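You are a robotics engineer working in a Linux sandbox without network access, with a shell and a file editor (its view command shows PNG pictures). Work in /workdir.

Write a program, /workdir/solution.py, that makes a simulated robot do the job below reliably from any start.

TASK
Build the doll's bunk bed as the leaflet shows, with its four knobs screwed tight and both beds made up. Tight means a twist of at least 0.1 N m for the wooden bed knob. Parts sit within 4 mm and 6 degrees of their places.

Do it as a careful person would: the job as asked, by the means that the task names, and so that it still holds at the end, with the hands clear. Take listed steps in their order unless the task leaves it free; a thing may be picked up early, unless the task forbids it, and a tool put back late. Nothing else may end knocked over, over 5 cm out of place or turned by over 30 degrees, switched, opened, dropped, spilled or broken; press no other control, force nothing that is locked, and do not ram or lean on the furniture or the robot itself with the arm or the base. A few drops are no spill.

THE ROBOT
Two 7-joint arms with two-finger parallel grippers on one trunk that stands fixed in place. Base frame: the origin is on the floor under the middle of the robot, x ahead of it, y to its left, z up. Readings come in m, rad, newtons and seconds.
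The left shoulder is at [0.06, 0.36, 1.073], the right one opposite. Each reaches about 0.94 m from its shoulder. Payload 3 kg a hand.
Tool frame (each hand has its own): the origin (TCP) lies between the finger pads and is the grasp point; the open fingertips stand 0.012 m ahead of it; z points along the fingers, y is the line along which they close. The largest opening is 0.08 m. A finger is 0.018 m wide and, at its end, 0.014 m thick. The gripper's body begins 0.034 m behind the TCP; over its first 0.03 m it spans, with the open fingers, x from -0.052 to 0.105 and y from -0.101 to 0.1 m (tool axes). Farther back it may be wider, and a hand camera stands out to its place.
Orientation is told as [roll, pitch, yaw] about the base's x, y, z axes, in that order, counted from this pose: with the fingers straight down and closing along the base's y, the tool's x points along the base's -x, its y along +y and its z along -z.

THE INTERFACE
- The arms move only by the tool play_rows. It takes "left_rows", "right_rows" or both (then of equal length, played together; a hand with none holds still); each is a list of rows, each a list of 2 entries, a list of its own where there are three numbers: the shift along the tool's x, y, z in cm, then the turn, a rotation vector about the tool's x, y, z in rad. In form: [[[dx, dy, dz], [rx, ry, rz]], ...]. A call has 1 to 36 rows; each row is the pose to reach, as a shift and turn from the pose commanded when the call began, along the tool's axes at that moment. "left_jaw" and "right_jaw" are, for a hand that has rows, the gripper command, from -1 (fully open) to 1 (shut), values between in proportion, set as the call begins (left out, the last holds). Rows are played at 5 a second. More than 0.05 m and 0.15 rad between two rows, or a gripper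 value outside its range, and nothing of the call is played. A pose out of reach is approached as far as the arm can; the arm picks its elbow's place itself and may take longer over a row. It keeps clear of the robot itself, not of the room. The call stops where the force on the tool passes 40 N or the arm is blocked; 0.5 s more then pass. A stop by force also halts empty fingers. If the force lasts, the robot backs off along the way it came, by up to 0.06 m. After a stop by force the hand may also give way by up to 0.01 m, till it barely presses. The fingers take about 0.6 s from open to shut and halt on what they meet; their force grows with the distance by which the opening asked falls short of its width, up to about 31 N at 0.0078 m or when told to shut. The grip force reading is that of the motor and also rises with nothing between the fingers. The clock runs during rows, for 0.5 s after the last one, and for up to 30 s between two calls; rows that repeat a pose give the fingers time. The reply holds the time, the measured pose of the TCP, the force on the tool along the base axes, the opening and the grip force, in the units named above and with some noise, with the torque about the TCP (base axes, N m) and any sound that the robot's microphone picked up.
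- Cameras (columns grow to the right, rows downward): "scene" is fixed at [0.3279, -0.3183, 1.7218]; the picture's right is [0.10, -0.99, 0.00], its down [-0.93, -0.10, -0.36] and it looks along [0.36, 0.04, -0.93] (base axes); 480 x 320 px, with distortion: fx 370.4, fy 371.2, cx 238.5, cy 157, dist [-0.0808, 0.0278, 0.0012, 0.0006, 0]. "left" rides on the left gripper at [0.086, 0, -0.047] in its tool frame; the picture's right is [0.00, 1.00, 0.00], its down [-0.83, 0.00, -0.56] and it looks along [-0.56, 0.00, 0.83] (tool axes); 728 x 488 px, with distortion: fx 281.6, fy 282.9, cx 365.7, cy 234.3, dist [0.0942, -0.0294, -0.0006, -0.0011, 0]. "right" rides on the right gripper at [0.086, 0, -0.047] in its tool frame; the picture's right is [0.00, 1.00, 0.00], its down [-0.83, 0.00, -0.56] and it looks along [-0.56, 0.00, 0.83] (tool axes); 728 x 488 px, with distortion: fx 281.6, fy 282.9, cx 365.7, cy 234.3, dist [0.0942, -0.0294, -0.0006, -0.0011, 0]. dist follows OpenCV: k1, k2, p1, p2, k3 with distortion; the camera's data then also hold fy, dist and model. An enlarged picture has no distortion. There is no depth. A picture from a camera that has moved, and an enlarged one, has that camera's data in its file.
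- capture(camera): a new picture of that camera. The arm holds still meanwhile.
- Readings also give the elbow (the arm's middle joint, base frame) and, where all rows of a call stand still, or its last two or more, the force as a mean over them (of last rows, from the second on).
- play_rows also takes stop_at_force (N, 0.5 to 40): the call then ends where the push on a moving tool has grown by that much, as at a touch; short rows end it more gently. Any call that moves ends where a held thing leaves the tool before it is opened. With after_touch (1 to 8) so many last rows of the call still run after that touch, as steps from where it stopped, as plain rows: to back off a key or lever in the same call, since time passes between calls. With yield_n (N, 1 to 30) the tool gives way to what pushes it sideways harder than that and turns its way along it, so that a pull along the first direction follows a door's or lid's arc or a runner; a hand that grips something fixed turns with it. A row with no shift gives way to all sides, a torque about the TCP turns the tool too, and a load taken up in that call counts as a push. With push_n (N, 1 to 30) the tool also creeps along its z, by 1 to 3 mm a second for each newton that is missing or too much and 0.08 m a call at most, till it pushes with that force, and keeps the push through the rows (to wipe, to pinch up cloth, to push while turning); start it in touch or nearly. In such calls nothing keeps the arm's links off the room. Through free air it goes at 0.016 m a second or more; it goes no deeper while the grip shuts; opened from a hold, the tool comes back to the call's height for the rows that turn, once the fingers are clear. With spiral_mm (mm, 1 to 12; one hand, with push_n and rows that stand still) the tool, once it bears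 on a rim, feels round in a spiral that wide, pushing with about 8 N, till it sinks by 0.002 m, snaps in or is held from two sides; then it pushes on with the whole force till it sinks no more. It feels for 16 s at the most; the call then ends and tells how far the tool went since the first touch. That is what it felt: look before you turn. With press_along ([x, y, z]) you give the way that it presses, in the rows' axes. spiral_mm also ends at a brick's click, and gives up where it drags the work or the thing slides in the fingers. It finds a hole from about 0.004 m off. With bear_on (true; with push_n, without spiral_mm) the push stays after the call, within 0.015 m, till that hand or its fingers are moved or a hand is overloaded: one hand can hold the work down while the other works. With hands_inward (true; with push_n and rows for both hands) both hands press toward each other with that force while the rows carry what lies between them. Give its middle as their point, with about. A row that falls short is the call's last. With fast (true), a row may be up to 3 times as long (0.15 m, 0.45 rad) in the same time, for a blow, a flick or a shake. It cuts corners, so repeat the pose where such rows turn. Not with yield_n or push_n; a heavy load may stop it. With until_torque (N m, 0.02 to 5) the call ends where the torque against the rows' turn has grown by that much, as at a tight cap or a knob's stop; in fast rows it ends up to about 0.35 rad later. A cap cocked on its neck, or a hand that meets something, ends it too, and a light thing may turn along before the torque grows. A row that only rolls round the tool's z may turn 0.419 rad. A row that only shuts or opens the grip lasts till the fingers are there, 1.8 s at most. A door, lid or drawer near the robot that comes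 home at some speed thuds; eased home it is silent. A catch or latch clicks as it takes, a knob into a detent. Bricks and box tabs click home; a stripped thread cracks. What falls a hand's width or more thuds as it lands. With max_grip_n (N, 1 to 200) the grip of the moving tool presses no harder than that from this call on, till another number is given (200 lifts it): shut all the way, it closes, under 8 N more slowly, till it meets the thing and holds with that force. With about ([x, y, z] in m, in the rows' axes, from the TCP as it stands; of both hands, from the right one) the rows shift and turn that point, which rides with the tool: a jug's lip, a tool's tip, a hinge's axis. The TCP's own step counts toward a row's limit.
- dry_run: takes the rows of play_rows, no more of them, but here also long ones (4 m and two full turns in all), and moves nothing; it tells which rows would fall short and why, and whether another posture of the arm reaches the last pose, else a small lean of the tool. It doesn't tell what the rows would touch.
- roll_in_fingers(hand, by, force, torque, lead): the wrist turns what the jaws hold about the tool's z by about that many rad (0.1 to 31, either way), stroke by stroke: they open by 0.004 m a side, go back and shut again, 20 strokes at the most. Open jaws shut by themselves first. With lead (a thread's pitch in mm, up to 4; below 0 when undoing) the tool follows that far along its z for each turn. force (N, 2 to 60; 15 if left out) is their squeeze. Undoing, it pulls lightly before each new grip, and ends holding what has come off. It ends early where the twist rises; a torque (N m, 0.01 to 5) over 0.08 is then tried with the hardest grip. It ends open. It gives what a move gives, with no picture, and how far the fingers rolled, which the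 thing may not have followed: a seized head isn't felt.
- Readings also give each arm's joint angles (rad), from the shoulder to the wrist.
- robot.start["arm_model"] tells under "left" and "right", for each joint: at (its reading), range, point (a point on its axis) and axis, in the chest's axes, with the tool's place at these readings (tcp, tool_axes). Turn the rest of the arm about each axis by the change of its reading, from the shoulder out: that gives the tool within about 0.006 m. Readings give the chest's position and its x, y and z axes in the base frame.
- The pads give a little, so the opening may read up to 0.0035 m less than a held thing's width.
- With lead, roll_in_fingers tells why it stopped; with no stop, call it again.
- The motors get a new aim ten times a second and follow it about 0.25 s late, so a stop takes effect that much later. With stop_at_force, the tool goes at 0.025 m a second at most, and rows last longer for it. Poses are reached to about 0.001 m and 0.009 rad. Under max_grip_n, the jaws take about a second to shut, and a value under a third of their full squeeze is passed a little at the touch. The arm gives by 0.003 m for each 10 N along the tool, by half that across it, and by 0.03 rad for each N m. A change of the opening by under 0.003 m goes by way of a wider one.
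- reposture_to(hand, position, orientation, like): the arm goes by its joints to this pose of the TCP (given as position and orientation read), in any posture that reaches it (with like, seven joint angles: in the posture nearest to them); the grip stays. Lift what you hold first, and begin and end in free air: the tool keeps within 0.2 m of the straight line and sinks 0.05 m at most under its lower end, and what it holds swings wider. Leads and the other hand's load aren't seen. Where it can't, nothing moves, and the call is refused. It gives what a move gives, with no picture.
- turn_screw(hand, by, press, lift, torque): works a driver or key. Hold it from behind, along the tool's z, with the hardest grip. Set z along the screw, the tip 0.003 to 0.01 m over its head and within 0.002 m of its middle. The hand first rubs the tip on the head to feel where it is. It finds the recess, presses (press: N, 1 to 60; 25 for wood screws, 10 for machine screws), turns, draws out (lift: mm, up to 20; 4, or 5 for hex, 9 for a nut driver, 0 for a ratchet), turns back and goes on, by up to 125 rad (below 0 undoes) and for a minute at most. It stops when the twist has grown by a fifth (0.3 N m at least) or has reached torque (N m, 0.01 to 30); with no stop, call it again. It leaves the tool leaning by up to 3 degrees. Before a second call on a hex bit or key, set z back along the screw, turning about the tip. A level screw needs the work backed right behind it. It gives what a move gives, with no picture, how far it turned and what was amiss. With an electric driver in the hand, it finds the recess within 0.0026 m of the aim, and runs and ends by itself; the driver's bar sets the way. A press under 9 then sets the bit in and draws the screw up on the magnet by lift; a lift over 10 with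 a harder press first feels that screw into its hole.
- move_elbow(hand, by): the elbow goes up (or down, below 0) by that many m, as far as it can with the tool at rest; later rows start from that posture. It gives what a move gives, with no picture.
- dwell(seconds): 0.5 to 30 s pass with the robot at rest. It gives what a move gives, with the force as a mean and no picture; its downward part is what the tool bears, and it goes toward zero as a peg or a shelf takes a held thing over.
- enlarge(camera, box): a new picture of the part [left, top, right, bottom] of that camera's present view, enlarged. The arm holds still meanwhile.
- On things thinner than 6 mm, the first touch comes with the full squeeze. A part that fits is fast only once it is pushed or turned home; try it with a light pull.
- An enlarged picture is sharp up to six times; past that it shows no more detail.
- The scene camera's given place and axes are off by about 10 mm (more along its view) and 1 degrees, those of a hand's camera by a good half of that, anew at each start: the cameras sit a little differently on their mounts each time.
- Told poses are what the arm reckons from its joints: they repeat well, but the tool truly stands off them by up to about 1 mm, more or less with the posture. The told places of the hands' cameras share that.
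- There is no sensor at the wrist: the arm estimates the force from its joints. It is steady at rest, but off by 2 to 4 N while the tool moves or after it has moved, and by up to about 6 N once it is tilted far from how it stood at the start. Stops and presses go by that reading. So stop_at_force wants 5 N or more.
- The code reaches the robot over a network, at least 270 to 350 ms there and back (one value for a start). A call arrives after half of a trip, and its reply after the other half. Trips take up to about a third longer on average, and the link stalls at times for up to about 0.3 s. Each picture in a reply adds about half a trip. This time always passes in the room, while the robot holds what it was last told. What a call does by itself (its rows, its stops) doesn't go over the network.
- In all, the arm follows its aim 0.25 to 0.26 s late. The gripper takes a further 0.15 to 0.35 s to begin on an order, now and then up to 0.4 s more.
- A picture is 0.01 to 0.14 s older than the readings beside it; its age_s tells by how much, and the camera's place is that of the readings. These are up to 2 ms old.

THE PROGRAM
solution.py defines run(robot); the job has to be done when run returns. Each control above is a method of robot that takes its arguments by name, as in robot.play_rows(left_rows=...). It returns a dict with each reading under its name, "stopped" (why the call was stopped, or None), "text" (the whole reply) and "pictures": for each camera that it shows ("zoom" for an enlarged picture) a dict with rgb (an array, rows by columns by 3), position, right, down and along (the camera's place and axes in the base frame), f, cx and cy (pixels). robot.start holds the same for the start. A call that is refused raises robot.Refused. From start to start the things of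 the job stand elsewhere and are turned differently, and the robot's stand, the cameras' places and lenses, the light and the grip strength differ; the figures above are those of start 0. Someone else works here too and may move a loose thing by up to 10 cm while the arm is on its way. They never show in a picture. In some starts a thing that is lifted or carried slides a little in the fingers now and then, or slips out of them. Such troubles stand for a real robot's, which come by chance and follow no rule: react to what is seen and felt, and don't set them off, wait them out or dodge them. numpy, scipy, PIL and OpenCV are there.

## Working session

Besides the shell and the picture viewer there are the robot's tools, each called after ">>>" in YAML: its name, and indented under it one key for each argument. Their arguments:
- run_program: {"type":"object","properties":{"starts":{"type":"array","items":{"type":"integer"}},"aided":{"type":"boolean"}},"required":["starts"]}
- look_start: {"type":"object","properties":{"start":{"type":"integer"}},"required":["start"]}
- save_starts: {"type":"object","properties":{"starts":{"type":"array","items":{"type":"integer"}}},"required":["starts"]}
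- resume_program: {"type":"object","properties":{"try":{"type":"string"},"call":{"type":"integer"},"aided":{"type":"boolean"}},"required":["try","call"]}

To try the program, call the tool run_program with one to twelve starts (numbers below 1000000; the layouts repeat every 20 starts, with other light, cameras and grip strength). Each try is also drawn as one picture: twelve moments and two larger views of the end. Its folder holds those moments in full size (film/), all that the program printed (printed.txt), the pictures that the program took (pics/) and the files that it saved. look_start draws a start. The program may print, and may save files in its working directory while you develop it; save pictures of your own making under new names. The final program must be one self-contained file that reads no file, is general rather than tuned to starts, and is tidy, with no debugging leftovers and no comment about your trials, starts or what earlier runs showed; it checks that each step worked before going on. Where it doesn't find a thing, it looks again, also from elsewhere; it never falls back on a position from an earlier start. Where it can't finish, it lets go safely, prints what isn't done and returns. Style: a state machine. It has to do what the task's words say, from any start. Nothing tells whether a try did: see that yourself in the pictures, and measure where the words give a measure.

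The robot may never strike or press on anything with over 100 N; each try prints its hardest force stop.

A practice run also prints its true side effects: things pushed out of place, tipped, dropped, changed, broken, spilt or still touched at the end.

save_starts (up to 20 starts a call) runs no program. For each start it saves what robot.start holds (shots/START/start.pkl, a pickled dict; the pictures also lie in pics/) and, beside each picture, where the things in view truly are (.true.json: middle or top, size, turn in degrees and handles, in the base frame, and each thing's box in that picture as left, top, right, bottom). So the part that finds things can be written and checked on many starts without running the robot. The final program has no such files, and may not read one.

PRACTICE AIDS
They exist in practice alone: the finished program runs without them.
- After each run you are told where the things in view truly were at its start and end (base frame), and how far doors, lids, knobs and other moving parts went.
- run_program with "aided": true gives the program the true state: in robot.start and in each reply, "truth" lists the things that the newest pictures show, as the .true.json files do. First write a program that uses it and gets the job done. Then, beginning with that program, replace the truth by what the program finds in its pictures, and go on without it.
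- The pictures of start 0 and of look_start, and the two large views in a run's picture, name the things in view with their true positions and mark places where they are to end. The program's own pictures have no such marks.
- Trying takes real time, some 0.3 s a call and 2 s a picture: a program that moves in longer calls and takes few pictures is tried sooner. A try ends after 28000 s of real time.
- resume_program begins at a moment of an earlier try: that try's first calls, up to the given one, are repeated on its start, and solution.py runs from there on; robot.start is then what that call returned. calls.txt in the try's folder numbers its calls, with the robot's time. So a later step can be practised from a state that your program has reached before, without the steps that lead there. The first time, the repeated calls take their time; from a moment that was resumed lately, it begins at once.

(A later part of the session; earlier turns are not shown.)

```bash
cd /workdir; cat src/d_job*
```

```text
# ---------------------------------------------------------------- the job

STROKE_SINK = THREAD_PITCH * STROKE / 360
FREE_STROKES = 6
KNOB_OPENING = 32
KNOB_SEAT, KNOB_RUN_DOWN = 16, 2.5
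LIGHT_SQUEEZE, FIRM_SQUEEZE = 8, 28
BACK_TURN = 140
POST_PLAY = 5.5
TIGHT = 0.13
MOST_TRIES = 9
# how a part may sit in the fingers: as taken, slid down, or slid and turned; each as first guesses and a freedom
SLIDES = [([(0, 0, 0)], (1, 0.6, 1, 0.3, 1, 0.5)),
          ([(0, z, 0) for z in (-4, 3, 7, 12)], (1, 0.6, 4, 0.3, 1, 0.5)),
          ([(x, z, a) for x in (-5, 0, 5) for z in (0, 7) for a in (-8, 8)], (4, 0.6, 4, 0.3, 6, 0.5))]


class Job:
    """The state machine: each state is a method that does one thing and returns the next state."""

    def __init__(self, robot):
        readings = dict(robot.start)
        self.left, self.right = Arm(robot, "left", readings), Arm(robot, "right", readings)
        self.first_pictures = list(robot.start["pictures"].values())
        self.board = None
        self.holders, self.loose, self.built = [], [], []
        self.steps = list(LEAFLET)
        self.placed, self.slack_knobs = [], []      # both as (part, step)
        self.part = None        # the part of the present step
        self.move = None        # the plan for it
        self.grip = None        # its pose in the tool frame while it is held
        self.tries = 0

    def run(self):
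        state = self.find_board
        while state:
            try:
                state = state()
            except Trouble as trouble:
                print(f"{state.__name__}: {trouble}")
                self.tries += 1
                state = None if state == self.give_up else self.recover if self.tries < MOST_TRIES else self.give_up

    # -- what is known

    @property
    def standing(self):
        """Everything on the board."""
        return self.holders + self.built + self.loose

    @property
    def scene(self):
        return [self.board, *self.standing]

    @property
    def step(self):
        return self.steps[0]

    def base(self, kind):
        return next(thing for thing in [self.board, *self.built] if thing.kind is kind)

    @property
    def goal(self):
        return self.base(self.step.base).pose @ self.step.place

    def candidates(self):
        """The loose parts that would do for the next step, the nearest to the bed first."""
        kind = next(step.kind for step in self.steps if step.base is not BOARD)
        return sorted((part for part in self.loose if part.kind is kind),
                      key=lambda part: difference(part.pose, self.built[0].pose)[0])

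    # -- moving about

    def travel(self, arm, goal, gap=15, opening=None):
        """Goes up, across and down to the goal, or to as near above it as leaves a gap to everything."""
        points = hand_points(max(arm.opening, opening or 0))
        if self.grip is not None and arm is self.right:
            points = np.vstack([points, place(self.grip, self.part.model.points)])
        relief, start = Relief(self.board, self.standing), arm.pose
        end = raised(goal, max(0, gap - arm.clearance(relief, goal, points, wide=True)))
        height = max(pose[2, 3] + 15 - arm.clearance(relief, pose, points, wide=True)
                     for pose in [start, *arm.path(start, end, 15)])
        arm.move(*(raised(pose, max(0, height - pose[2, 3])) for pose in (start, end)), end, opening=opening)

    def rise(self, arm, gap=25):
        self.travel(arm, arm.pose, gap)

    def park(self, arm):
        home = tool_pose(arm.shoulder + (290, 90 * arm.outward, 30), 0)
        if difference(arm.pose, home)[0] > 10:
            arm.move(raised(arm.pose, max(0, home[2, 3] - 40 - arm.pose[2, 3])), home)
        if arm.twisted:
            arm.untwist()

    def viewpoint(self, target, distance, yaw, slope):
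        """A pose for looking at a point, drawn in as far as the arm needs; the yaw counts from the board's length."""
        arm = self.right
        pose = looking_at(target, distance, heading(self.board.pose[:3, 0]) + yaw, slope)
        nearer = (shift(*(pull * unit(arm.shoulder - pose[:3, 3]))) @ pose for pull in range(0, 150, 10))
        return next((near for near in nearer if arm.reaches(near) and arm.reaches(raised(near, 40))), pose)

    def look_from(self, target, distance, yaw, slope):
        """A picture of a point of the board."""
        self.travel(self.right, self.viewpoint(place(self.board.pose, target), distance, yaw, slope))
        return self.look()

    def look(self):
        view = self.right.look()
        if self.grip is not None:
            view.screens.append(Thing(self.part.model, self.right.pose @ self.grip))
        return view

    def overview(self, veer=0):
        if self.right.twisted:
            self.park(self.right)
        places = sorted((-230, 0, 190), key=lambda x: np.linalg.norm(place(self.board.pose, (x, 0, 0))
                                                                     - self.right.pose[:3, 3]))
        return [self.look_from((x, 40, 0), 390, 90 + veer, 72) for x in sorted(places, reverse=bool(places[0] > 0))]

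    def bed_views(self):
        corners = np.vstack([thing.corners for thing in self.built])
        middle = place(inverse(self.board.pose), (corners.min(0) + corners.max(0)) / 2)
        return [self.right.zoom(self.look_from(middle, 300, yaw, 56), corners) for yaw in (45, 130)]

    def views_around(self, part, enlarged=False):
        """Pictures of a part's place from as far to either side as the arm can go, and from between."""
        arm, middle = self.right, place(part.pose, part.model.middle)
        poses = list(filter(arm.reaches, (self.viewpoint(middle, 240, yaw, 64) for yaw in range(-30, 211, 15))))
        views = []
        for pose in poses[::max(1, (len(poses) - 1) // 2)][:3]:
            self.travel(arm, pose)
            views.append(arm.zoom(self.look(), part.corners) if enlarged else self.look())
        return views

    # -- keeping track of things

    def follow_bed(self, views, frame, about):
        """Fits one frame of the bed, the posts and the knobs, most exactly near a point; the rest moves with them."""
        self.move_bed(shift(z=self.board.pose[2, 3] - self.built[0].pose[2, 3]))
        rigid = [frame] + [thing for thing in self.built if thing.kind in (POST, KNOB)]
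        before = [thing.pose for thing in rigid]
        support, change = 0, np.eye(4)
        for reach in (3, 9):
            if support < 0.75:
                better = fit(views, self.scene, rigid, (reach + 1, reach + 1, 0.4, 0, 0, 2), reach, shift(*about))
                if better > support + 0.05:
                    support, change = better, frame.pose @ inverse(before[0])
                for thing, pose in zip(rigid, before):
                    thing.pose = pose
        if support > 0.55:
            self.move_bed(change)
        return support

    def move_bed(self, change):
        for thing in self.built:
            thing.pose = change @ thing.pose

    def locate_bed(self, views):
        """Fits the bed where it was or else seeks it; returns whether it shows."""
        frame = self.built[0]
        in_place = self.follow_bed(views, frame, frame.pose[:3, 3])
        if in_place >= 0.75:
            return True
        rest = [thing for thing in self.scene if thing not in self.built]
        plan = Plan(views, self.board.pose, BOARD_HALF - 40)
        facing = heading((inverse(self.board.pose) @ frame.pose)[:3, 0])
        _, support, pose = best_match(views, rest, merged(self.built, frame.pose), plan,
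                                      headings=(facing - 90, facing + 90))
        if support > max(in_place, 0.6):
            self.move_bed(pose @ inverse(frame.pose))
        return max(in_place, support) > 0.6

    def check_bed(self, views):
        if not self.locate_bed(views):
            raise Trouble("the bed is not to be seen")

    def follow_part(self, views, part):
        """Fits a loose part about where it was, whichever way round it is."""
        with_holder = [part, part.holder] if part.holder else [part]
        support = fit(views, self.scene, with_holder, (5, 5, part.model.radius / 60, 0, 0, 5), reach=4)
        if part.kind.lookalike is not None:
            others = [thing for thing in self.scene if thing is not part]
            rivals = [Thing(part.model, pose) for pose in (part.pose, part.pose @ part.kind.lookalike)]
            same, turned_round = (fit(views, others, [rival], (1, 1, 0, 0, 0, 1), reach=1.5) for rival in rivals)
            if turned_round > same + 0.015:
                part.pose = rivals[1].pose
                support = fit(views, self.scene, with_holder, (3, 3, 0, 0, 0, 3))
        return support

    def find_in_holder(self, views, kind, plan):
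        """The holder in which a part of this kind stands that is not yet known, or None."""
        holders = [holder for holder in self.holders if holder.model is kind.holder]
        for holder in holders:
            if not any(part.holder is holder for part in self.loose):
                part = Thing(kind.model, raised(holder.pose, kind.in_holder))
                if fit(views, self.scene, [part], (1, 1, 1, 1, 1, 2)) > 0.82:
                    return holder
        if kind.holder and len(holders) < sum(step.kind is kind for step in LEAFLET):
            pair = merged([Thing(kind.holder, np.eye(4)), Thing(kind.model, shift(z=kind.in_holder))], np.eye(4))
            quality, _, pose = best_match(views, self.scene, pair, plan, headings=(0, 360 / len(kind.model.twins)))
            if quality > 0.36:
                self.holders.append(Thing(kind.holder, pose))
                return self.holders[-1]
        return None

    def find_part(self, views, kind):
        """Adds the best match for a part of this kind to the loose parts; returns whether there was one."""
        plan = Plan(views, self.board.pose, BOARD_HALF, self.standing)
        holder = self.find_in_holder(views, kind, plan)
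        pose = raised(holder.pose, kind.in_holder) if holder else find_lying(views, self.scene, kind, plan)
        if pose is None:
            return False
        part = Thing(kind.model, pose, kind, holder)
        if kind is MATTRESS:
            flipped = Thing(kind.model, pose @ flip(2 * kind.model.middle[2]), kind)
            part = max(part, flipped, key=lambda side: patterning(views, self.scene, side))
        self.loose.append(part)
        self.follow_part(views, part)
        return True

    def missing(self, kind):
        wanted = sum(step.kind is kind and step.base is not BOARD for step in self.steps)
        return wanted - sum(part.kind is kind for part in self.loose)

    def take_stock(self, views):
        """Checks each loose part and the bed in views of the whole board, and seeks those that are not in place."""
        self.locate_bed(views)
        for part in list(self.loose):
            if self.follow_part(views, part) < (0.55 if part.holder else 0.8):
                self.loose.remove(part)
        known = list(self.loose)
        for kind in (UPPER_FRAME, MATTRESS, BLUE_PILLOW, PURPLE_PILLOW, GUARD_RAIL, POST, LADDER, KNOB):
            for _ in range(self.missing(kind)):
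                if not self.find_part(views, kind):
                    break
        self.check_bed(views)
        for knob in [part for part in self.loose if part.kind is KNOB and part not in known]:
            if self.part or knob.pose[2, 2] < 0.99:
                self.look_closely(knob)

    def look_closely(self, knob):
        """Finds a knob anew in enlarged pictures, as only they show which way up it lies."""
        views = self.views_around(knob, enlarged=True)
        if views:
            self.loose.remove(knob)
            self.find_part(views, KNOB)

    def follow_held(self, views):
        """Fits the held part in the fingers; it counts as slid only where that fits clearly better."""
        tool = self.right.pose
        plumb = tool @ turn(y=np.degrees(np.arctan2(-tool[2, 0], -tool[2, 2])))
        held = inverse(plumb) @ tool @ self.grip
        for view in views:
            view.screens.pop()
        support, pose = -1, None
        for guesses, freedom in SLIDES if self.part.model.radius > 30 else SLIDES[:2]:
            if support > 0.93:
                break
            slid = [plumb @ shift(x, 0, z) @ turn(y=angle) @ held for x, z, angle in guesses]
            better, other = best_fit(views, self.scene, self.part.model, slid, freedom, 3, plumb)
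            if better > support + 0.2 * (1 - support) + 0.04:
                support, pose = better, other
        for view in views:
            view.screens.append(Thing(self.part.model, pose))
        self.part.pose, self.grip = pose, inverse(tool) @ pose
        return support

    def still_held(self):
        if not self.right.holds(self.move.width):
            raise Trouble(f"the {self.part.kind.name} slipped out of the fingers")

    # -- states: getting to know the board

    def find_board(self):
        self.park(self.left)
        views = [View(picture) for picture in self.first_pictures]
        for yaw in (None, -30, 30, 0):
            if yaw is not None:
                self.right.move(tool_pose(self.right.shoulder + (380, 100, 60), yaw, 10))
                views += [self.right.look(), View(self.right.call("capture", camera="scene")["pictures"]["scene"])]
            score, pose = search_board(views)
            if score > 0.6:
                self.board = Thing(BOARD.model, pose, BOARD)
                return self.calibrate_camera
        raise Trouble("the green board is not to be seen")

    def calibrate_camera(self):
        """Finds how the camera sits on the hand, from the lower frame as seen from several sides."""
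        veer = (0, 15, -15)[self.tries % 3]
        views = self.overview(veer)
        levels = [raised(self.board.pose, height) for height in (-25, 0, 25, 50)]
        _, self.board.pose = best_fit(views, [], BOARD.model, levels, (50, 50, 50, 0, 0, 10), 30)
        plan = Plan(views, self.board.pose, BOARD_HALF - 40)
        _, support, pose = best_match(views, [self.board], LOWER_FRAME.model, plan, headings=(-90, 90),
                                      freedom=(20, 20, 5, 0, 0, 10))
        if support < 0.4:
            raise Trouble("the lower frame is not to be seen")
        frame = Thing(LOWER_FRAME.model, pose, LOWER_FRAME)
        middle = place(inverse(self.board.pose) @ pose, (0, 0, 30))
        close = [self.right.zoom(self.look_from(middle, 245, yaw + veer, slope), frame.corners)
                 for yaw, slope in ((150, 60), (90, 75), (10, 56))]
        guesses = [pose @ shift(x, y) for x in (-12, 0, 12) for y in (-10, 0, 10)]
        sightings = []
        for view in views + close:
            support, seen = best_fit([view], [self.board], frame.model, guesses, (20, 20, 20, 2, 2, 5), 5)
            if support > 0.77:
                sightings.append((view, seen))
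        if len(sightings) < 5:
< truncated lines 311-370 >
...if thing is not other])
                for aside in Relief(self.board, self.standing).set_downs(other.kind):
                    route = plan_set_down(self.right, relief, other.kind, other.pose, aside)
                    if route:
                        return self.begin(other, *route)
        raise Trouble(f"there is no way to take the {self.step.kind.name}")

    def begin(self, part, move, end):
        self.part, self.move = part, move
        if not np.allclose(end, self.goal):
            self.steps.insert(0, Step(part.kind, BOARD, inverse(self.board.pose) @ end))
        return self.approach

    def approach(self):
        """Goes over the part and looks whether it is still there."""
        part, expected = self.part, self.part.pose
        self.travel(self.right, part.pose @ self.move.hold @ self.move.skew @ BACK_OFF, 28, self.move.opening)
        if self.follow_part([self.look()], part) < (0.55 if part.holder or self.tries else 0.8):
            raise Trouble(f"the {part.kind.name} is not where it was")
        distance, angle = difference(expected, part.pose)
        return self.grasp if distance < 6 and angle < 6 else self.choose

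    def grasp(self):
        arm, part = self.right, self.part
        pick = part.pose @ self.move.hold @ self.move.skew
        behind = pick @ BACK_OFF
        arm.move(raised(behind, max(0, arm.pose[2, 3] - behind[2, 3] - 10)))
        if arm.feel_to(behind, pick) and difference(arm.pose, pick)[0] > 3:
            raise Trouble(f"the fingers met something over the {part.kind.name}")
        arm.set_fingers(0, max_grip_n=part.kind.squeeze)
        if abs(arm.opening - self.move.width + 0.7) > 2.5:
            self.let_go(self.move.opening)
            raise Trouble(f"the fingers missed the {part.kind.name}")
        grip = self.move.skew @ inverse(arm.pose) @ part.pose
        self.grip = shift(y=-place(grip, self.move.point)[1]) @ grip
        self.loose.remove(part)
        part.holder = None
        arm.move(raised(arm.pose, 30), stride=10)
        return self.carry

    def let_go(self, opening):
        arm = self.right
        arm.set_fingers(opening)
        self.grip = None
        if lean(arm.pose) > 10:
            arm.move(arm.pose @ BACK_OFF, stride=4)

    def put_pose(self, height=0.0):
        """The tool's pose that has the held part at its goal, or some height above it."""
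        return raised(self.goal @ self.move.twin @ inverse(self.grip), height)

    def carry(self):
        self.still_held()
        aside = self.step.stand_off * (-1 if self.move.point[1] > 0 else 1) * self.goal[:3, 1]
        self.travel(self.right, shift(*aside) @ self.put_pose(self.step.depth + 6), gap=8)
        return self.align

    def align(self):
        """Brings the part just over its place, by looking at both in the same picture."""
        arm, step = self.right, self.step
        for _ in range(4):
            self.still_held()
            views = [self.look()]
            self.follow_held(views)
            if step.base is not BOARD:
                if self.follow_bed(views, self.base(step.base), self.goal[:3, 3]) < 0.65 - 0.1 * self.tries:
                    raise Trouble("the bed is not where it was")
            over = self.put_pose(step.depth + 6)
            distance, angle = difference(arm.pose, over)
            if distance < 5 and angle < 3:
                return self.seat
            height = max(arm.pose[2, 3] - over[2, 3], 0)
            arm.move(raised(over, height), stride=15)
            if height > 2 and arm.feel_to(over):
                raise Trouble(f"the {self.part.kind.name} met something over its place")
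            if step.stand_off:
                return self.seat
        raise Trouble(f"the {self.part.kind.name} does not come to rest over its place")

    def seat(self):
        arm, step = self.right, self.step
        room = arm.clearance(Relief(self.board, self.standing), self.put_pose(), hand_points(self.move.parting))
        short = np.clip(FINGER_GAP + 1 - room, 0, step.kind.fall)
        over, home = self.put_pose(step.depth + 3), self.put_pose(-3 if step.pegged and not short else short)
        arm.follow(arm.path(arm.aim, over, 2.0) + arm.path(over, home, 4.0), stop_at_force=6)
        if step.kind is KNOB and step.base is not BOARD:
            return self.catch_thread
        for feeling_round in ({}, {"spiral_mm": 4 if self.tries else 2.5}):
            if step.pegged and arm.pose[2, 3] > self.put_pose(short + 2.4)[2, 3]:
                arm.press(9, rows=10, **feeling_round)
        self.still_held()
        if arm.pose[2, 3] > self.put_pose(max(short + 2.6, step.depth / 2))[2, 3]:
            raise Trouble(f"the {step.kind.name} does not go in")
        return self.release

    def catch_thread(self):
        """Presses on a knob that sits high, and pulls it a little: if it has caught, the bed's corner comes along."""
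        arm, frame = self.right, self.base(UPPER_FRAME)
        self.still_held()
        if arm.pose[2, 3] < self.put_pose(2.1)[2, 3]:
            return self.run_down
        arm.press(9, rows=10)
        self.follow_bed([self.look()], frame, self.goal[:3, 3])
        seated, corner = arm.pose, self.goal[:3, 3]
        for _ in range(3):      # the first of it only takes the press off
            arm.follow(arm.path(arm.aim, raised(seated, 6), 2.0))
        self.still_held()
        _, pulled = best_fit([self.look()], [thing for thing in self.scene if thing is not frame], frame.model,
                             [frame.pose, raised(frame.pose, 6)], (0.5, 0.5, 1, 3, 3, 0.5), 2.5, shift(*corner))
        if place(pulled, self.step.place[:3, 3])[2] < corner[2] + 3:
            raise Trouble("the knob does not take on its thread")
        arm.feel_to(seated, force=6)
        return self.run_down

    def run_down(self):
        """Screws the knob most of the way down, which takes too little twist to move the bed."""
        arm = self.right
        arm.roll(arm.attitude(arm.pose)[2] + STROKE / 2, STROKE_SINK + 0.5)
        for _ in range(FREE_STROKES - 1):
            arm.roll(-STROKE, wait=3, lift=self.goal[2, 3] + 15 - arm.pose[2, 3], opening=KNOB_OPENING)
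            if arm.roll(STROKE, STROKE_SINK, wait=3, opening=0):
                break
            self.still_held()
        return self.release

    def release(self):
        part = self.part
        part.pose = self.goal @ self.move.twin
        (self.loose if self.step.base is BOARD else self.built).append(part)
        self.let_go(self.move.parting)
        self.rise(self.right)
        if self.step.base is not BOARD:
            return self.check
        self.loose.remove(part)
        self.tries += 1
        return self.survey if self.tries < MOST_TRIES else self.give_up

    def sits_right(self, views, part, step):
        """Fits a part that was put in its place; a pegged one that is near enough counts as being there exactly."""
        goal = raised(self.base(step.base).pose @ step.place, -KNOB_RUN_DOWN * (part.kind is KNOB))
        part.pose = expected = min((goal @ twin for twin in part.model.twins),
                                   key=lambda pose: difference(pose, part.pose)[1])
        freedom, reach = ((1, 1, 2, 1, 1, 3), 3) if step.pegged else ((5, 5, 3, 3, 3, 5), 6)
        support = fit(views, self.scene, [part], freedom, reach)
        distance, angle = difference(expected, part.pose)
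        if support < 0.55 or distance > (4.5 if part.kind is KNOB else 3) or angle > 4:
            return False
        if step.pegged:
            part.pose = expected
        return True

    def take_back(self, part):
        self.built.remove(part)
        self.loose.append(part)
        self.part = part
        raise Trouble(f"the {part.kind.name} does not sit right")

    def check(self):
        """Looks whether the part sits as it should, and if it seems not to, again from farther off."""
        part, step = self.part, self.step
        views = [self.look()]
        bed_shows = self.follow_bed(views, self.base(step.base), part.pose[:3, 3]) >= 0.55
        if not (bed_shows and self.sits_right(views, part, step)):
            views = self.bed_views()
            self.check_bed(views)
            if not self.sits_right(views, part, step):
                self.take_back(part)
        return self.tick_off(part)

    def tick_off(self, part):
        if part.kind is KNOB:
            self.slack_knobs.append((part, self.step))
        self.placed.append((part, self.steps.pop(0)))
        self.tries = 0
        return self.choose

    def inspect(self):
        """Looks at the finished bed from two sides; what is out of place on the top bunk is done again."""
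        views = self.bed_views()
        self.check_bed(views)
        for part, step in self.placed[::-1]:
            if step.base is UPPER_FRAME and part.kind is not KNOB and not self.sits_right(views, part, step):
                self.placed.remove((part, step))
                self.steps.append(step)
                self.take_back(part)
        return self.finish

    # -- states: tightening

    def hold_bed(self, arm, end):
        """Presses on the rail at the head end (-1) or the foot end (1), leaning away from the other hand."""
        frame = self.base(UPPER_FRAME)
        self.travel(self.right, self.right.upright(place(frame.pose, (130, 0, 70)), 90))
        if self.follow_bed([self.look()], frame, frame.pose[:3, 3]) < 0.6:
            raise Trouble("the bed is not where it was")
        touch = frame.pose @ tool_pose((84.7 * end, 0, 29.6), 90 + 90 * end, -32)
        self.travel(arm, touch, 10, opening=0)
        if not arm.feel_to(raised(touch, -6), force=6) or difference(arm.pose, touch)[0] > 5:
            raise Trouble(f"the {arm.side} hand does not feel the bed")
        arm.press(10, rows=6, bear_on=True)

    def take_knob(self, arm, point, wrist, squeeze):
        """Lets go of a knob, turns the wrist back and grips it anew."""
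        arm.roll(arm.attitude(arm.pose)[2] - wrist, wait=3, lift=2, opening=KNOB_OPENING)
        arm.move(arm.upright(point, wrist))
        arm.set_fingers(0, max_grip_n=squeeze)
        if abs(arm.opening - 21.3) > 2.5:
            raise Trouble("the fingers missed a knob")

    def tighten(self, arm, knob, step):
        """Screws a knob down till the lightly shut fingers slip, and then tight.

        On its way down it drags its post round as far as the socket lets it. So it is backed off once, which drags
        the post the other way; the post is set square, and pressed down while the knob is tightened.
        """
        frame = self.base(UPPER_FRAME)
        over_seat = *step.place[:2, 3], KNOB_SEAT + 17.5
        self.travel(arm, arm.upright(place(frame.pose, over_seat), STROKE / 2), 10, KNOB_OPENING + 6)
        if arm is self.right:
            self.follow_bed([self.look()], frame, place(frame.pose, over_seat))
        point = place(frame.pose, over_seat)
        grip = arm.upright(point, STROKE / 2)
        arm.move(raised(grip, arm.pose[2, 3] - grip[2, 3] - 4))
        if arm.feel_to(grip) and difference(arm.pose, grip)[0] > 3:
            raise Trouble("the fingers met something over a knob")
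        for strokes in (4, 2, 2):
            for _ in range(strokes):
                self.take_knob(arm, point, STROKE / 2, LIGHT_SQUEEZE)
                arm.roll(STROKE, STROKE_SINK)
            self.take_knob(arm, point, -20, FIRM_SQUEEZE)
            arm.roll(-BACK_TURN, -1.2, stride=8)
            arm.roll(POST_PLAY, stride=2.1)
            arm.play([(0, 0, 5.5, 0, 0, 0)])
            arm.roll(BACK_TURN + 30, stride=8)
            self.take_knob(arm, point, 0, FIRM_SQUEEZE)
            if arm.test_twist(TIGHT, FIRM_SQUEEZE):
                knob.pose = frame.pose @ shift(*step.place[:2, 3], KNOB_SEAT)
                return
        raise Trouble("a knob does not get tight")

    def tighten_knobs(self):
        """One hand keeps the bed from turning while the other tightens the two knobs at the far end."""
        for worker, helper, end in ((self.right, self.left, 1), (self.left, self.right, -1)):
            knobs = [(knob, step) for knob, step in self.slack_knobs if step.place[0, 3] * end > 0]
            if not knobs:
                continue
            try:
                self.hold_bed(helper, -end)
                for knob, step in knobs:
                    self.tighten(worker, knob, step)
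                    self.slack_knobs.remove((knob, step))
            finally:
                worker.set_fingers(KNOB_OPENING)
                self.rise(worker)
                self.rise(helper)
        self.park(self.left)
        self.tries = 0
        return self.choose

    # -- states: trouble, and the end

    def recover(self):
        arm = self.right
        if not self.built:
            return self.find_board
        if self.grip is not None and arm.holds(self.move.width):
            self.rise(arm)
            if self.part.kind is not KNOB or self.tries % 3:
                self.check_bed(self.overview())
                return self.carry
            self.put_down()     # it may sit askew in the fingers, which a new grip mends
        elif self.grip is not None:
            below = Relief(self.board, self.standing).gap(arm.pose @ self.grip, self.part.model.points)
            self.part.pose, self.grip = raised(arm.pose @ self.grip, -max(below, 0)), None
        arm.set_fingers(min(arm.opening + 8, 80))
        self.rise(arm)
        self.park(self.left)
        return self.survey

    def put_down(self):
        """Lowers the held part on to a free place, or if the arm gets to none, on to what is under it."""
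        arm = self.right
        corners = place(arm.pose @ self.grip, self.part.model.corners)
        foot = *corners.mean(0)[:2], corners[:, 2].min()
        for spot in Relief(self.board, self.standing).free_places(5):
            down = shift(*(spot[:3, 3] - foot)) @ arm.pose
            if arm.reaches(down) and arm.reaches(raised(down, 100)):
                with suppress(Trouble):
                    self.travel(arm, down)
                break
        height = place(arm.pose @ self.grip, self.part.model.corners)[:, 2].min() - self.board.pose[2, 3]
        arm.feel_to(raised(arm.pose, -height), force=6)
        self.part.pose = arm.pose @ self.grip
        self.let_go(self.move.opening)

    def give_up(self):
        print("Not done:", ", ".join([step.kind.name for step in self.steps if step.base is not BOARD]
                                     + ["tightening a knob"] * len(self.slack_knobs) or ["the last check"]))
        if self.grip is not None and self.right.holds(self.move.width):
            with suppress(Trouble):
                self.put_down()
        for arm in (self.left, self.right):
            with suppress(Trouble):
                self.park(arm)

    def finish(self):
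        self.park(self.right)
        print("The bunk bed is built.")


def run(robot):
    Job(robot).run()
```

```bash
cd /workdir; sed -n 308,376p src/d_job.py; sed -n 165,342p src/c_arms.py
```

```text
            if support > 0.77:
                sightings.append((view, seen))
        if len(sightings) < 5:
            raise Trouble("the lower frame does not show clearly")
        correction, frame.pose, error = calibrate(sightings, pose)
        if error > 0.6:
            raise Trouble("the views of the lower frame do not agree")
        self.right.correction = correction
        for view in views:
            view.pose = view.told @ correction
        self.board.pose[2, 3] = frame.pose[2, 3]
        fit(views, [], [self.board], ON_A_LEVEL, 6)
        self.built = [frame]
        self.take_stock(views)
        return self.choose

    def survey(self):
        """Looks over the whole board and round the last part in hand; if the next part does not show, elsewhere."""
        views = self.overview()
        if self.part:
            views += self.views_around(self.part)
        self.take_stock(views)
        for target, yaw in (((-150, 60, 0), 20), ((0, 90, 0), 120), ((150, 60, 0), 160)):
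            if self.steps and not self.candidates():
                views.append(self.look_from(target, 330, yaw, 80))
                self.take_stock(views)
        if self.steps and not self.candidates():
            raise Trouble(f"no {self.step.kind.name} is to be seen")
        return self.choose

    # -- states: putting a part in its place

    def route(self, part, without=None):
        relief = Relief(self.board, [thing for thing in self.standing if thing not in (part, without)])
        return plan_route(self.right, relief, part.kind, part.pose, self.goal, upright=part.kind is KNOB)

    def choose(self):
        self.steps = [step for step in self.steps if step.base is not BOARD]
        if self.right.twisted:
            self.park(self.right)
        if self.slack_knobs and self.step.kind is not KNOB:
            return self.tighten_knobs
        if not self.steps:
            return self.inspect
        if not self.candidates():
            return self.survey
        for part in self.candidates():
            if part.kind is KNOB and difference(part.pose, self.goal)[0] < 6 and part.pose[2, 2] > 0.99:
                self.loose.remove(part)     # it is on its thread, and would lift the bed with it
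                self.built.append(part)
                return self.tick_off(part)
        for part in self.candidates():
            route = self.route(part)
            if route:
                return self.begin(part, *route)
        return self.clear_way

    def clear_way(self):
        """Sets aside a loose part that leaves the fingers no room at the one that is needed."""
        for part, other in itertools.product(self.candidates(), self.loose):
            near = difference(part.pose, other.pose)[0] < part.model.radius + other.model.radius + 40
            if other is not part and near and not other.holder and self.route(part, without=other):
                relief = Relief(self.board, [thing for thing in self.standing if thing is not other])
                for aside in Relief(self.board, self.standing).set_downs(other.kind):
                    route = plan_set_down(self.right, relief, other.kind, other.pose, aside)
                    if route:
                        return self.begin(other, *route)
        raise Trouble(f"there is no way to take the {self.step.kind.name}")

        """Turns what the fingers hold on a little and lets go; returns whether it stood against this torque."""
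        reply = self.call("roll_in_fingers", hand=self.side, by=1.0, force=squeeze, torque=torque)
        self.aim = self.pose
        return "rose to the torque" in (reply["stopped"] or "")

    # -- looking

    def look(self):
        return self.view(self.call("capture", camera=self.side)["pictures"][self.side])

    def zoom(self, wide, points):
        """An enlarged picture of the part of a wide one where these points lie."""
        pixels = wide.raw_pixels(points).clip(0, wide.size)
        size = np.clip((np.ptp(pixels, axis=0) / wide.size).max() * 1.1, 1 / 5, 0.8) * wide.size
        corner = ((pixels.min(0) + pixels.max(0) - size) / 2).clip(0, wide.size - size)
        box = [int(v) for v in (*corner, *(corner + size))]
        return self.view(self.call("enlarge", camera=self.side, box=box)["pictures"]["zoom"])

    def view(self, picture):
        view = View(picture, self.correction, self.gains, [Thing(Model(finger_shapes(self.opening)), self.pose)])
        self.gains = view.gains
        return view


class Relief:
    """The heights of things above the board, cell by cell; the leaflet leans behind its far edge."""

    HALF = np.array([700, 500])

    def __init__(self, board, things):
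        self.frame = inverse(board.pose)
        y, x = np.indices(2 * self.HALF[::-1], np.float32) - self.HALF[::-1, None, None].astype(np.float32)
        self.heights = np.clip(2 * (y - 172), -9, np.where(np.abs(x) < 255, 260, -9)).astype(np.float32)
        solids = [place(self.frame @ thing.pose, shape.corners) for thing in [board, *things]
                  for shape in thing.model.shapes]
        leaflet = self.heights.copy()
        for corners in sorted(solids, key=lambda c: c[:, 2].max()):
            rim = cv2.convexHull(np.round(corners[:, :2] + self.HALF).astype(np.int32))
            cv2.fillConvexPoly(self.heights, rim, float(corners[:, 2].max()))
        self.wide = np.maximum(cv2.dilate(self.heights - np.maximum(leaflet, 0), np.ones((25, 25))), leaflet)

    def gap(self, pose, points, wide=False):
        """How far points at a pose are above what is under them, or with wide, under and near them."""
        local = place(self.frame @ pose, points)
        x, y = (np.round(local[:, :2]).astype(int) + self.HALF).clip(0, 2 * self.HALF - 1).T
        return (local[:, 2] - (self.wide if wide else self.heights)[y, x]).min()

    def free_places(self, count):
        """The places on the board that have the most room about them."""
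        room = cv2.distanceTransform((self.heights < 1).astype(np.uint8), cv2.DIST_L2, 3)
        y, x = np.indices(room.shape) - self.HALF[::-1, None, None]
        room = np.minimum(room, 2 * np.minimum(BOARD_HALF[0] - np.abs(x), BOARD_HALF[1] - np.abs(y)))
        for _ in range(count):
            i = np.unravel_index(room.argmax(), room.shape)
            yield inverse(self.frame) @ shift(x[i], y[i])
            room[np.hypot(x - x[i], y - y[i]) < 70] = 0

    def set_downs(self, kind):
        """The poses in which a part could lie on the board by itself."""
        for spot, rest, angle in itertools.product(self.free_places(5), kind.rests, range(0, 360, 45)):
            pose = spot @ turn(z=angle) @ rest
            on_board = np.abs(place(self.frame @ pose, kind.model.corners)[:, :2]) < BOARD_HALF + 5
            if on_board.all() and self.gap(pose, kind.model.points, wide=True) > -1:
                yield pose


# ---------------------------------------------------------------- planning how to take a part

BACK_OFF = shift(z=-12)
FINGER_GAP = 1.5


@dataclass
class Move:
    """How a part gets from where it is to a goal in one grip."""
    hold: np.ndarray        # the tool's pose in the part's frame
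    skew: np.ndarray        # how the tool stands off that before the closing fingers have turned the part
    point: np.ndarray       # the point of the part that lies between the pads
    width: float
    twin: np.ndarray        # the one of its like orientations that it ends in
    opening: float = 0      # with which the fingers go round it ...
    parting: float = 0      # ... and leave it


def moves_in_reach(arm, kind, start, goal, upright, rolls):
    """The grips that the arm reaches at both ends of a move, the least awkward first.

    The hand rolls by one of the rolls, or with None, as far as the part does.
    """
    ends = [(twin, goal @ twin, difference(start, goal @ twin)[1]) for twin in kind.model.twins]
    options = []
    for rank, (point, axis, width) in enumerate(kind.grips):
        for closing, pitch in itertools.product(np.outer((1, -1), start[:3, :3] @ axis), [0] if upright else PITCHES):
            slant = np.degrees(np.arcsin(np.clip(closing[2], -1, 1)))
            if abs(slant) > 46:
                break
            square = tool_pose(place(start, point), heading(closing) - 90, pitch, slant)
            hold, pick_wrist = inverse(start) @ square, arm.attitude(square)[2]
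            for twin, end, swing in ends:
                put = end @ hold
                if put[2, 2] > -0.38 or upright and lean(put) > 3:
                    continue
                put_wrist = arm.attitude(put)[2]
                cost = (pitch ** 2 + lean(put) ** 2) / 300 + 0.2 * rank + (pick_wrist / 130) ** 4
                if upright:
                    cost += abs(put_wrist - STROKE / 2) / 5 + abs(pick_wrist - put_wrist) / 100
                else:
                    cost += (put_wrist / 130) ** 4 + swing / 30
                for roll in rolls:
                    pick = square if roll is None else tool_pose(square[:3, 3], heading(closing) - 90, pitch, roll)
                    move = Move(hold, inverse(square) @ pick, np.array(point, float), width, twin)
                    options.append((cost + (0 if roll is None else abs(roll - slant) / 5), pick, put, move))
    for _, pick, put, move in sorted(options, key=lambda option: option[0]):
        if all(map(arm.reaches, (pick, put, raised(pick, 70), raised(put, 50)))):
            yield move


def comes_free(model, pose, hold, points):
    """Whether the open hand can draw back from a part and then rise, without touching it."""
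    back = model.cast(place(hold, points), np.tile(-hold[:3, 2], (len(points), 1)), 0.7)[0]
    up = model.cast(place(hold @ BACK_OFF, points), np.tile(pose[2, :3], (len(points), 1)), 0.7)[0]
    return back.min() > -BACK_OFF[2, 3] and np.isinf(up).all()


def plan_move(arm, relief, kind, start, goal=None, upright=False):
    """The best move for which the hand has room, if need be with the fingers less wide open or askew; or None.

    Without a goal, it is only about taking the part.
    """
    for slack, rolls in ((kind.slack, [None]), ((6, 5), [None]), (kind.slack, [0, -15, 15])):
        for move in moves_in_reach(arm, kind, start, start if goal is None else goal, upright, rolls):
            move.opening, move.parting = move.width + np.array(slack)
            ends = [(start, move.skew, hand_points(move.opening), FINGER_GAP)]
            if goal is not None:
                ends.append((goal @ move.twin, np.eye(4), hand_points(move.parting), FINGER_GAP - kind.fall))
            for pose, skew, points, gap in ends:
                lift = max(0, gap - arm.clearance(relief, pose @ move.hold @ skew, points))
                move.hold = shift(*(lift * pose[2, :3])) @ move.hold
            x, _, z = place(inverse(move.hold), move.point)
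            if max(abs(x), abs(z)) < kind.play and all(
                    arm.clearance(relief, pose @ move.hold @ skew @ back, points) > gap - 0.5
                    and comes_free(kind.model, pose, move.hold @ skew, points)
                    for pose, skew, points, gap in ends for back in (np.eye(4), BACK_OFF)):
                return move
    return None


def plan_set_down(arm, relief, kind, start, aside):
    """A move to a pose on the board, and where it ends: a squat part may be let go leaning, to settle by itself."""
    squat = np.ptp(place(aside, kind.model.corners)[:, 2]) < 1.2 * np.ptp(kind.model.corners, axis=0).min()
    middle = place(aside, kind.model.middle)[:2]
    for tip in [(0, 0)] + [(0, 25), (0, -25), (25, 0)] * int(squat and kind.model.radius < 30):
        leaning = kind.model.resting(shift(*-aside[:3, 3]) @ aside @ turn(*tip))
        end = shift(*middle, inverse(relief.frame)[2, 3]) @ leaning
        move = plan_move(arm, relief, kind, start, end)
        if move:
            return move, end
    return None


def plan_route(arm, relief, kind, start, goal, upright):
    """The first move on the way to a goal, and where it ends: at the goal, or on the board for a new grip."""
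    move = plan_move(arm, relief, kind, start, goal, upright)
    if move:
        return move, goal
    if not plan_move(arm, relief, kind, start):
        return None
    asides, nearer = list(relief.set_downs(kind)), []
    for stage in range(3):
        targets, nearer = nearer[::len(nearer) // 6 + 1], []
        for aside in asides:
            if (any(plan_set_down(arm, relief, kind, aside, target) for target in targets) if stage
                    else plan_move(arm, relief, kind, aside, goal, upright)):
                first = plan_set_down(arm, relief, kind, start, aside)
                if first:
                    return first
                nearer.append(aside)
    return None
```

```bash
cd /workdir; cat dev/k3.py dev/k4.py dev/t.py; sed -n 1,130p src/b_vision.py
```

```text
exec(open('/workdir/dev/t.py').read())
import json
def pic(run,n):
    f=glob.glob(f'/workdir/runs/{run}/pics/{n:03d}_*.png')[0]; p=json.load(open(f[:-3]+'json')); p['rgb']=cv2.imread(f)[...,::-1]; return p
def view(run,n):
    v=View(pic(run,n)); z=v.pose[:3,:3]@np.array([0,-0.56,0.83]); y=v.pose[:3,0]; z=unit(z); x=np.cross(y,z)
    T=np.eye(4); T[:3,:3]=np.column_stack([x,y,z]); T[:3,3]=v.pose[:3,3]-T[:3,:3]@CAMERA_AT
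    v.screens=[Thing(Model(finger_shapes(21)),T),Thing(KNOB.model,shift(*T[:3,3])@shift(z=-15.5))]; v.tool=T; return v
for run,a,b,c in [(100,270,275,1),(102,202,206,0),(103,199,203,1),(103,233,238,1),(103,268,272,0),(106,201,206,0),(106,221,225,1),(106,255,260,1),(109,260,264,1),(110,198,202,1),(111,263,268,1)]:
    run=f'030_start{run}'; va,vb=view(run,a),view(run,b)
    F=BP@shift(1,30) if '111' not in run else shift(565,-172,729)@turn(z=-123)
    st=min(LEAFLET[7:11],key=lambda s:np.linalg.norm((F@s.place)[:2,3]-va.tool[:2,3])); k=LEAFLET.index(st)
    F=shift(*(va.tool[:2,3]-(F@st.place)[:2,3]))@F
    def mk(F):
        B=[Thing(LOWER_FRAME.model,F,LOWER_FRAME)]+[Thing(s.kind.model,F@s.place,s.kind) for s in LEAFLET[:7]]
        return B+[Thing(KNOB.model,raised(B[7].pose@s.place,-2.5),KNOB) for s in LEAFLET[7:k]]
    board=Thing(BOARD.model,BP,BOARD); R=[]
    for dz in (-6,0,6):
      for dx in (-6,0,6):
        for dy in (-6,0,6):
            B=mk(shift(dx,dy,dz)@F); s=fit([va],[board]+B,[B[7]]+B[3:7]+B[8:]+B[:3],(8,8,8,1,1,4),5,shift(*va.tool[:3,3])); R.append((s,B))
    s,B=max(R,key=lambda r:r[0]); frame=B[7]; corner=(frame.pose@st.place)[:3,3]; out=[]
    for g in (frame.pose,raised(frame.pose,6)):
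        s2,p=best_fit([vb],[board]+[t for t in B if t is not frame],frame.model,[g],(0.5,0.5,1,3,3,0.5),2.5,shift(*corner))
        out.append('%.2f rise %.1f tilt %.1f'%(s2,place(p,st.place[:3,3])[2]-corner[2],lean(p)))
    print(run,k,'caught' if c else 'free  ','%.2f'%s,' | '.join(out),flush=True)
exec(open('/workdir/dev/k3.py').read().split('for run,a,b,c in')[0])
S=[('030',*x) for x in [(100,270,275,1),(102,202,206,0),(103,199,203,1),(103,233,238,1),(103,268,272,0),(106,201,206,0),(106,221,225,1),(106,255,260,1),(109,260,264,1),(110,198,202,1),(111,263,268,1)]]
S+=[('032',*x) for x in [(112,350,354,1),(113,198,202,1),(114,200,205,0),(114,220,224,0),(114,294,299,1),(115,200,205,0),(115,220,224,0),(115,321,325,1),(115,355,360,1),(116,200,205,0),(117,206,210,1),(117,241,245,1),(117,302,306,1),(118,198,202,1),(118,233,237,1),(121,199,203,1),(121,233,238,1),(121,294,298,1),(122,199,203,1)]]
ims=[]
for p,run,a,b,c in S:
    run=f'{p}_start{run}'; va,vb=view(run,a),view(run,b)
    # the tool's place, refined by the held knob, stands in for the calibration
    k=Thing(KNOB.model,shift(*va.tool[:3,3])@shift(z=-15.5)); va.screens=[]
    s,kp=best_fit([va],[],KNOB.model,[shift(x,y)@k.pose for x in (-8,-4,0,4,8) for y in (-8,-4,0,4,8)],(6,6,3,0,0,0),3) if 0 else (0,k.pose)
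    px=va.project(va.tool[:3,3])[0].astype(int)
    def crop(v): return np.ascontiguousarray(v.rgb[px[1]-110:px[1]+40,px[0]-60:px[0]+60].clip(0,255).astype(np.uint8)[::-1,::-1,::-1])
    im=np.hstack([crop(va),crop(vb)]); cv2.putText(im,f'{run[-3:]} {"C" if c else "F"}',(2,12),0,0.45,(0,255,255),1); ims.append(im)
sheet(ims,6,'m1',(320,200))
import sys,pickle,glob,importlib,os,time
import numpy as np, cv2
os.chdir('/tmp')
for f in sorted(glob.glob('/workdir/src/[a-z]_*.py')): exec(compile(open(f).read(),f,'exec'))
os.chdir('/workdir')
fit=_fit
np.set_printoptions(precision=2,suppress=True,linewidth=200)
ST0=pickle.load(open('/workdir/shots/0/start.pkl','rb'))
def loadjob(run,pat):
    f=sorted(glob.glob(f'/workdir/runs/{run}/s{pat}*.pkl'))[0]; d=pickle.load(open(f,'rb'))
    class R: start={**d['readings'],'pictures':{}}; Refused=Exception
    job=Job(R); restore(job,d); DEV['job']=job; return job
def loadview(run,n,job):
    d=pickle.load(open(f'/workdir/runs/{run}/v{n:03d}.pkl','rb')); p=dict(d['pic']); p['rgb']=cv2.imdecode(p['rgb'],1)
    v=View(p,job.right.correction,job.right.gains,[Thing(Model(finger_shapes(d['opening'])),d['tool'])]); v.n=n; v.tool=d['tool']; v.truth=d['truth']; v.opening=d['opening']
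    if job.grip is not None: v.screens.append(Thing(job.part.model,d['tool']@job.grip))
    return v
def draw(v,scene,things,reach=0.4):
    im=np.ascontiguousarray(v.rgb.clip(0,255).astype(np.uint8))
    scene=scene+[t for t in things if t not in scene]
    o=outline(v,scene,things)
    if len(o[0]):
        off,tr,den=match_edges(v,*o,reach); px=v.project(o[0])[0]
        for p,n,d,t,x in zip(px,o[1],off,tr,den):
            c=(0,255,0) if t>0.2 and abs(d)<1.5 else (255,0,0) if x else (255,255,0)
            cv2.circle(im,tuple(np.round(p*16).astype(int)),12,c,-1,cv2.LINE_AA,4)
    return im[::-1,::-1,::-1]
def sheet(ims,cols=2,name='m1',size=(728,488)):
    ims=[cv2.resize(np.ascontiguousarray(i),size) for i in ims]
    while len(ims)%cols: ims.append(ims[0]*0)
    cv2.imwrite(f'/workdir/pics/{name}.png',np.vstack([np.hstack(ims[i:i+cols]) for i in range(0,len(ims),cols)]))


# ---------------------------------------------------------------- colours

# log(red / green) and log(blue / green) of the board, white paint, bare wood and the two pillows
CHROMAS = np.array([(-0.35, -0.24), (0.04, -0.07), (0.22, -0.37), (-0.36, 0.40), (0.19, 0.21)], np.float32)
# how far each of those five speaks for each colour of a shape
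SHOWS_AS = np.zeros((UNKNOWN + 1, 5), np.float32)
SHOWS_AS[[GREEN, WHITE, WOOD, BLUE, PURPLE], range(5)] = 1
SHOWS_AS[[BLUE, PURPLE], WHITE] = 0.3
SHOWS_AS[METAL] = 0.3, 1, 0.3, 0.3, 0.3
SHOWS_AS[CLOTH] = 0, 1, 0.4, 1, 0.7
SHOWS_AS[[HOLE, ROBOT, UNKNOWN]] = 1


def chroma(rgb):
    return np.log((rgb[..., ::2] + 3) / (rgb[..., 1:2] + 3))


def colour_odds(rgb):
    """For each pixel the likelihood of the five chromas; dark pixels are less certain."""
    spread = 0.09 ** 2 + (3.5 / (rgb.mean(-1, keepdims=True) + 3)) ** 2
    odds = np.exp(-((chroma(rgb)[..., None, :] - CHROMAS) ** 2).sum(-1) / (2 * spread))
    return odds / (odds.sum(-1, keepdims=True) + 0.01)


def white_balance(rgb):
    """The gains that give the board its own colour, or None where too little of it shows."""
    pixels = rgb[::4, ::4].reshape(-1, 3)
    cast = chroma(pixels[pixels[:, 1] > 40]) - CHROMAS[GREEN]
    green = np.linalg.norm(cast, axis=1) < 0.18
    if green.sum() < 0.03 * len(pixels):
        return None
    red, blue = np.exp(-np.median(cast[green], axis=0))
    return np.array([red, 1, blue], np.float32)


# ---------------------------------------------------------------- pictures

class View:
    """A picture without distortion or colour cast, the camera's pose, and what of the robot stands in it."""

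    def __init__(self, picture, correction=np.eye(4), gains=1.0, screens=()):
        rgb = np.ascontiguousarray(picture["rgb"])
        lens = np.array([[picture["f"], 0, picture["cx"]], [0, picture.get("fy", picture["f"]), picture["cy"]],
                         [0, 0, 1]], float)
        self.raw_lens = lens, np.array(picture.get("dist", np.zeros(5)), float)
        if "dist" in picture:
            lens = cv2.getOptimalNewCameraMatrix(*self.raw_lens, rgb.shape[1::-1], 0)[0]
            rgb = cv2.undistort(rgb, *self.raw_lens, None, lens)
        self.focus, self.centre = lens.diagonal()[:2], lens[:2, 2]
        rgb = cv2.GaussianBlur(rgb.astype(np.float32), (0, 0), 0.7)
        own_gains = white_balance(rgb)
        self.gains = gains if own_gains is None else own_gains
        self.rgb = rgb * self.gains
        self.size = np.array(rgb.shape[1::-1])
        self.told = shift(*(1000 * np.array(picture["position"])))
        axes = np.column_stack([picture["right"], picture["down"], picture["along"]])
        self.told[:3, :3] = Rotation.from_matrix(axes).as_matrix()
        self.pose = self.told @ correction
        self.screens = list(screens)
        self._odds = None

    @property
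    def odds(self):
        if self._odds is None:
            self._odds = colour_odds(self.rgb)
        return self._odds

    def project(self, points):
        """The pixels of points, and their depths."""
        local = place(inverse(self.pose), points)
        return local[..., :2] / np.maximum(local[..., 2:], 1e-3) * self.focus + self.centre, local[..., 2]

    def raw_pixels(self, points):
        """The pixels of points in the picture as it came."""
        rays = self.rays(self.project(points)[0].clip(0, self.size)) @ self.pose[:3, :3]
        return cv2.projectPoints(rays, np.zeros(3), np.zeros(3), *self.raw_lens)[0].reshape(-1, 2)

    def rays(self, pixels):
        local = np.column_stack([(pixels - self.centre) / self.focus, np.ones(len(pixels))])
        return unit(local @ self.pose[:3, :3].T)

    def holds(self, pixels, margin=3):
        return ((pixels > margin) & (pixels < self.size - 1 - margin)).all(-1)

    def first_hits(self, pixels, things):
        """What the pixels should show: the distance, the thing's number (-1 for none) and the colour."""
        eye, rays = self.pose[:3, 3], self.rays(pixels)
        distance = np.full(len(rays), np.inf)
        owner, colour = np.full(len(rays), -1), np.full(len(rays), UNKNOWN)
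        for number, thing in enumerate([*things, *self.screens]):
            towards = place(thing.pose, thing.model.middle) - eye
            near = np.flatnonzero(np.linalg.norm(np.cross(rays, towards), axis=1) < thing.model.radius)
            if len(near):
                reach, shape = thing.model.cast(place(inverse(thing.pose), eye), rays[near] @ thing.pose[:3, :3])
                first = reach < distance[near]
                near = near[first]
                distance[near], owner[near], colour[near] = reach[first], number, thing.model.colours[shape[first]]
        return distance, owner, colour

    def surprise(self, things, colours):
        """At half size: how much better each of these colours explains a pixel than the things, or failing those its
        wider surroundings, do; and the distance to the things."""
        odds = self.odds[::2, ::2]
        pixels = 2.0 * np.indices(odds.shape[:2])[::-1].reshape(2, -1).T
        distance, _, due = (values.reshape(odds.shape[:2]) for values in self.first_hits(pixels, things))
        around = cv2.medianBlur(self.rgb[::2, ::2].clip(0, 255).astype(np.uint8), 25).astype(np.float32)
        around = cv2.dilate(colour_odds(around), np.ones((21, 21)))
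        usual = (odds * np.where((due == UNKNOWN)[..., None], around, SHOWS_AS[due])).sum(-1)
        usual[due == CLOTH] /= 2
        return (np.log((odds @ SHOWS_AS[colours].T + 0.1) / (usual[..., None] + 0.1)),
                np.minimum(distance, 9999).astype(np.float32))

    def free_of(self, things):
        """A mask of the pixels that none of these things, nor the robot, covers."""
        mask = np.ones(self.size[::-1], np.float32)
        for thing in [*things, *self.screens]:
            for shape in thing.model.shapes:
                pixels, depth = self.project(place(thing.pose, shape.corners))
                if depth.min() > 1:
                    cv2.fillConvexPoly(mask, cv2.convexHull(pixels.clip(-2e4, 2e4).astype(np.int32)), 0)
        return mask


def resample(image, pixels):
    return cv2.remap(image, pixels.clip(-9, 9999).astype(np.float32), None, cv2.INTER_LINEAR)


# ---------------------------------------------------------------- fitting a model to the edges in a picture
```

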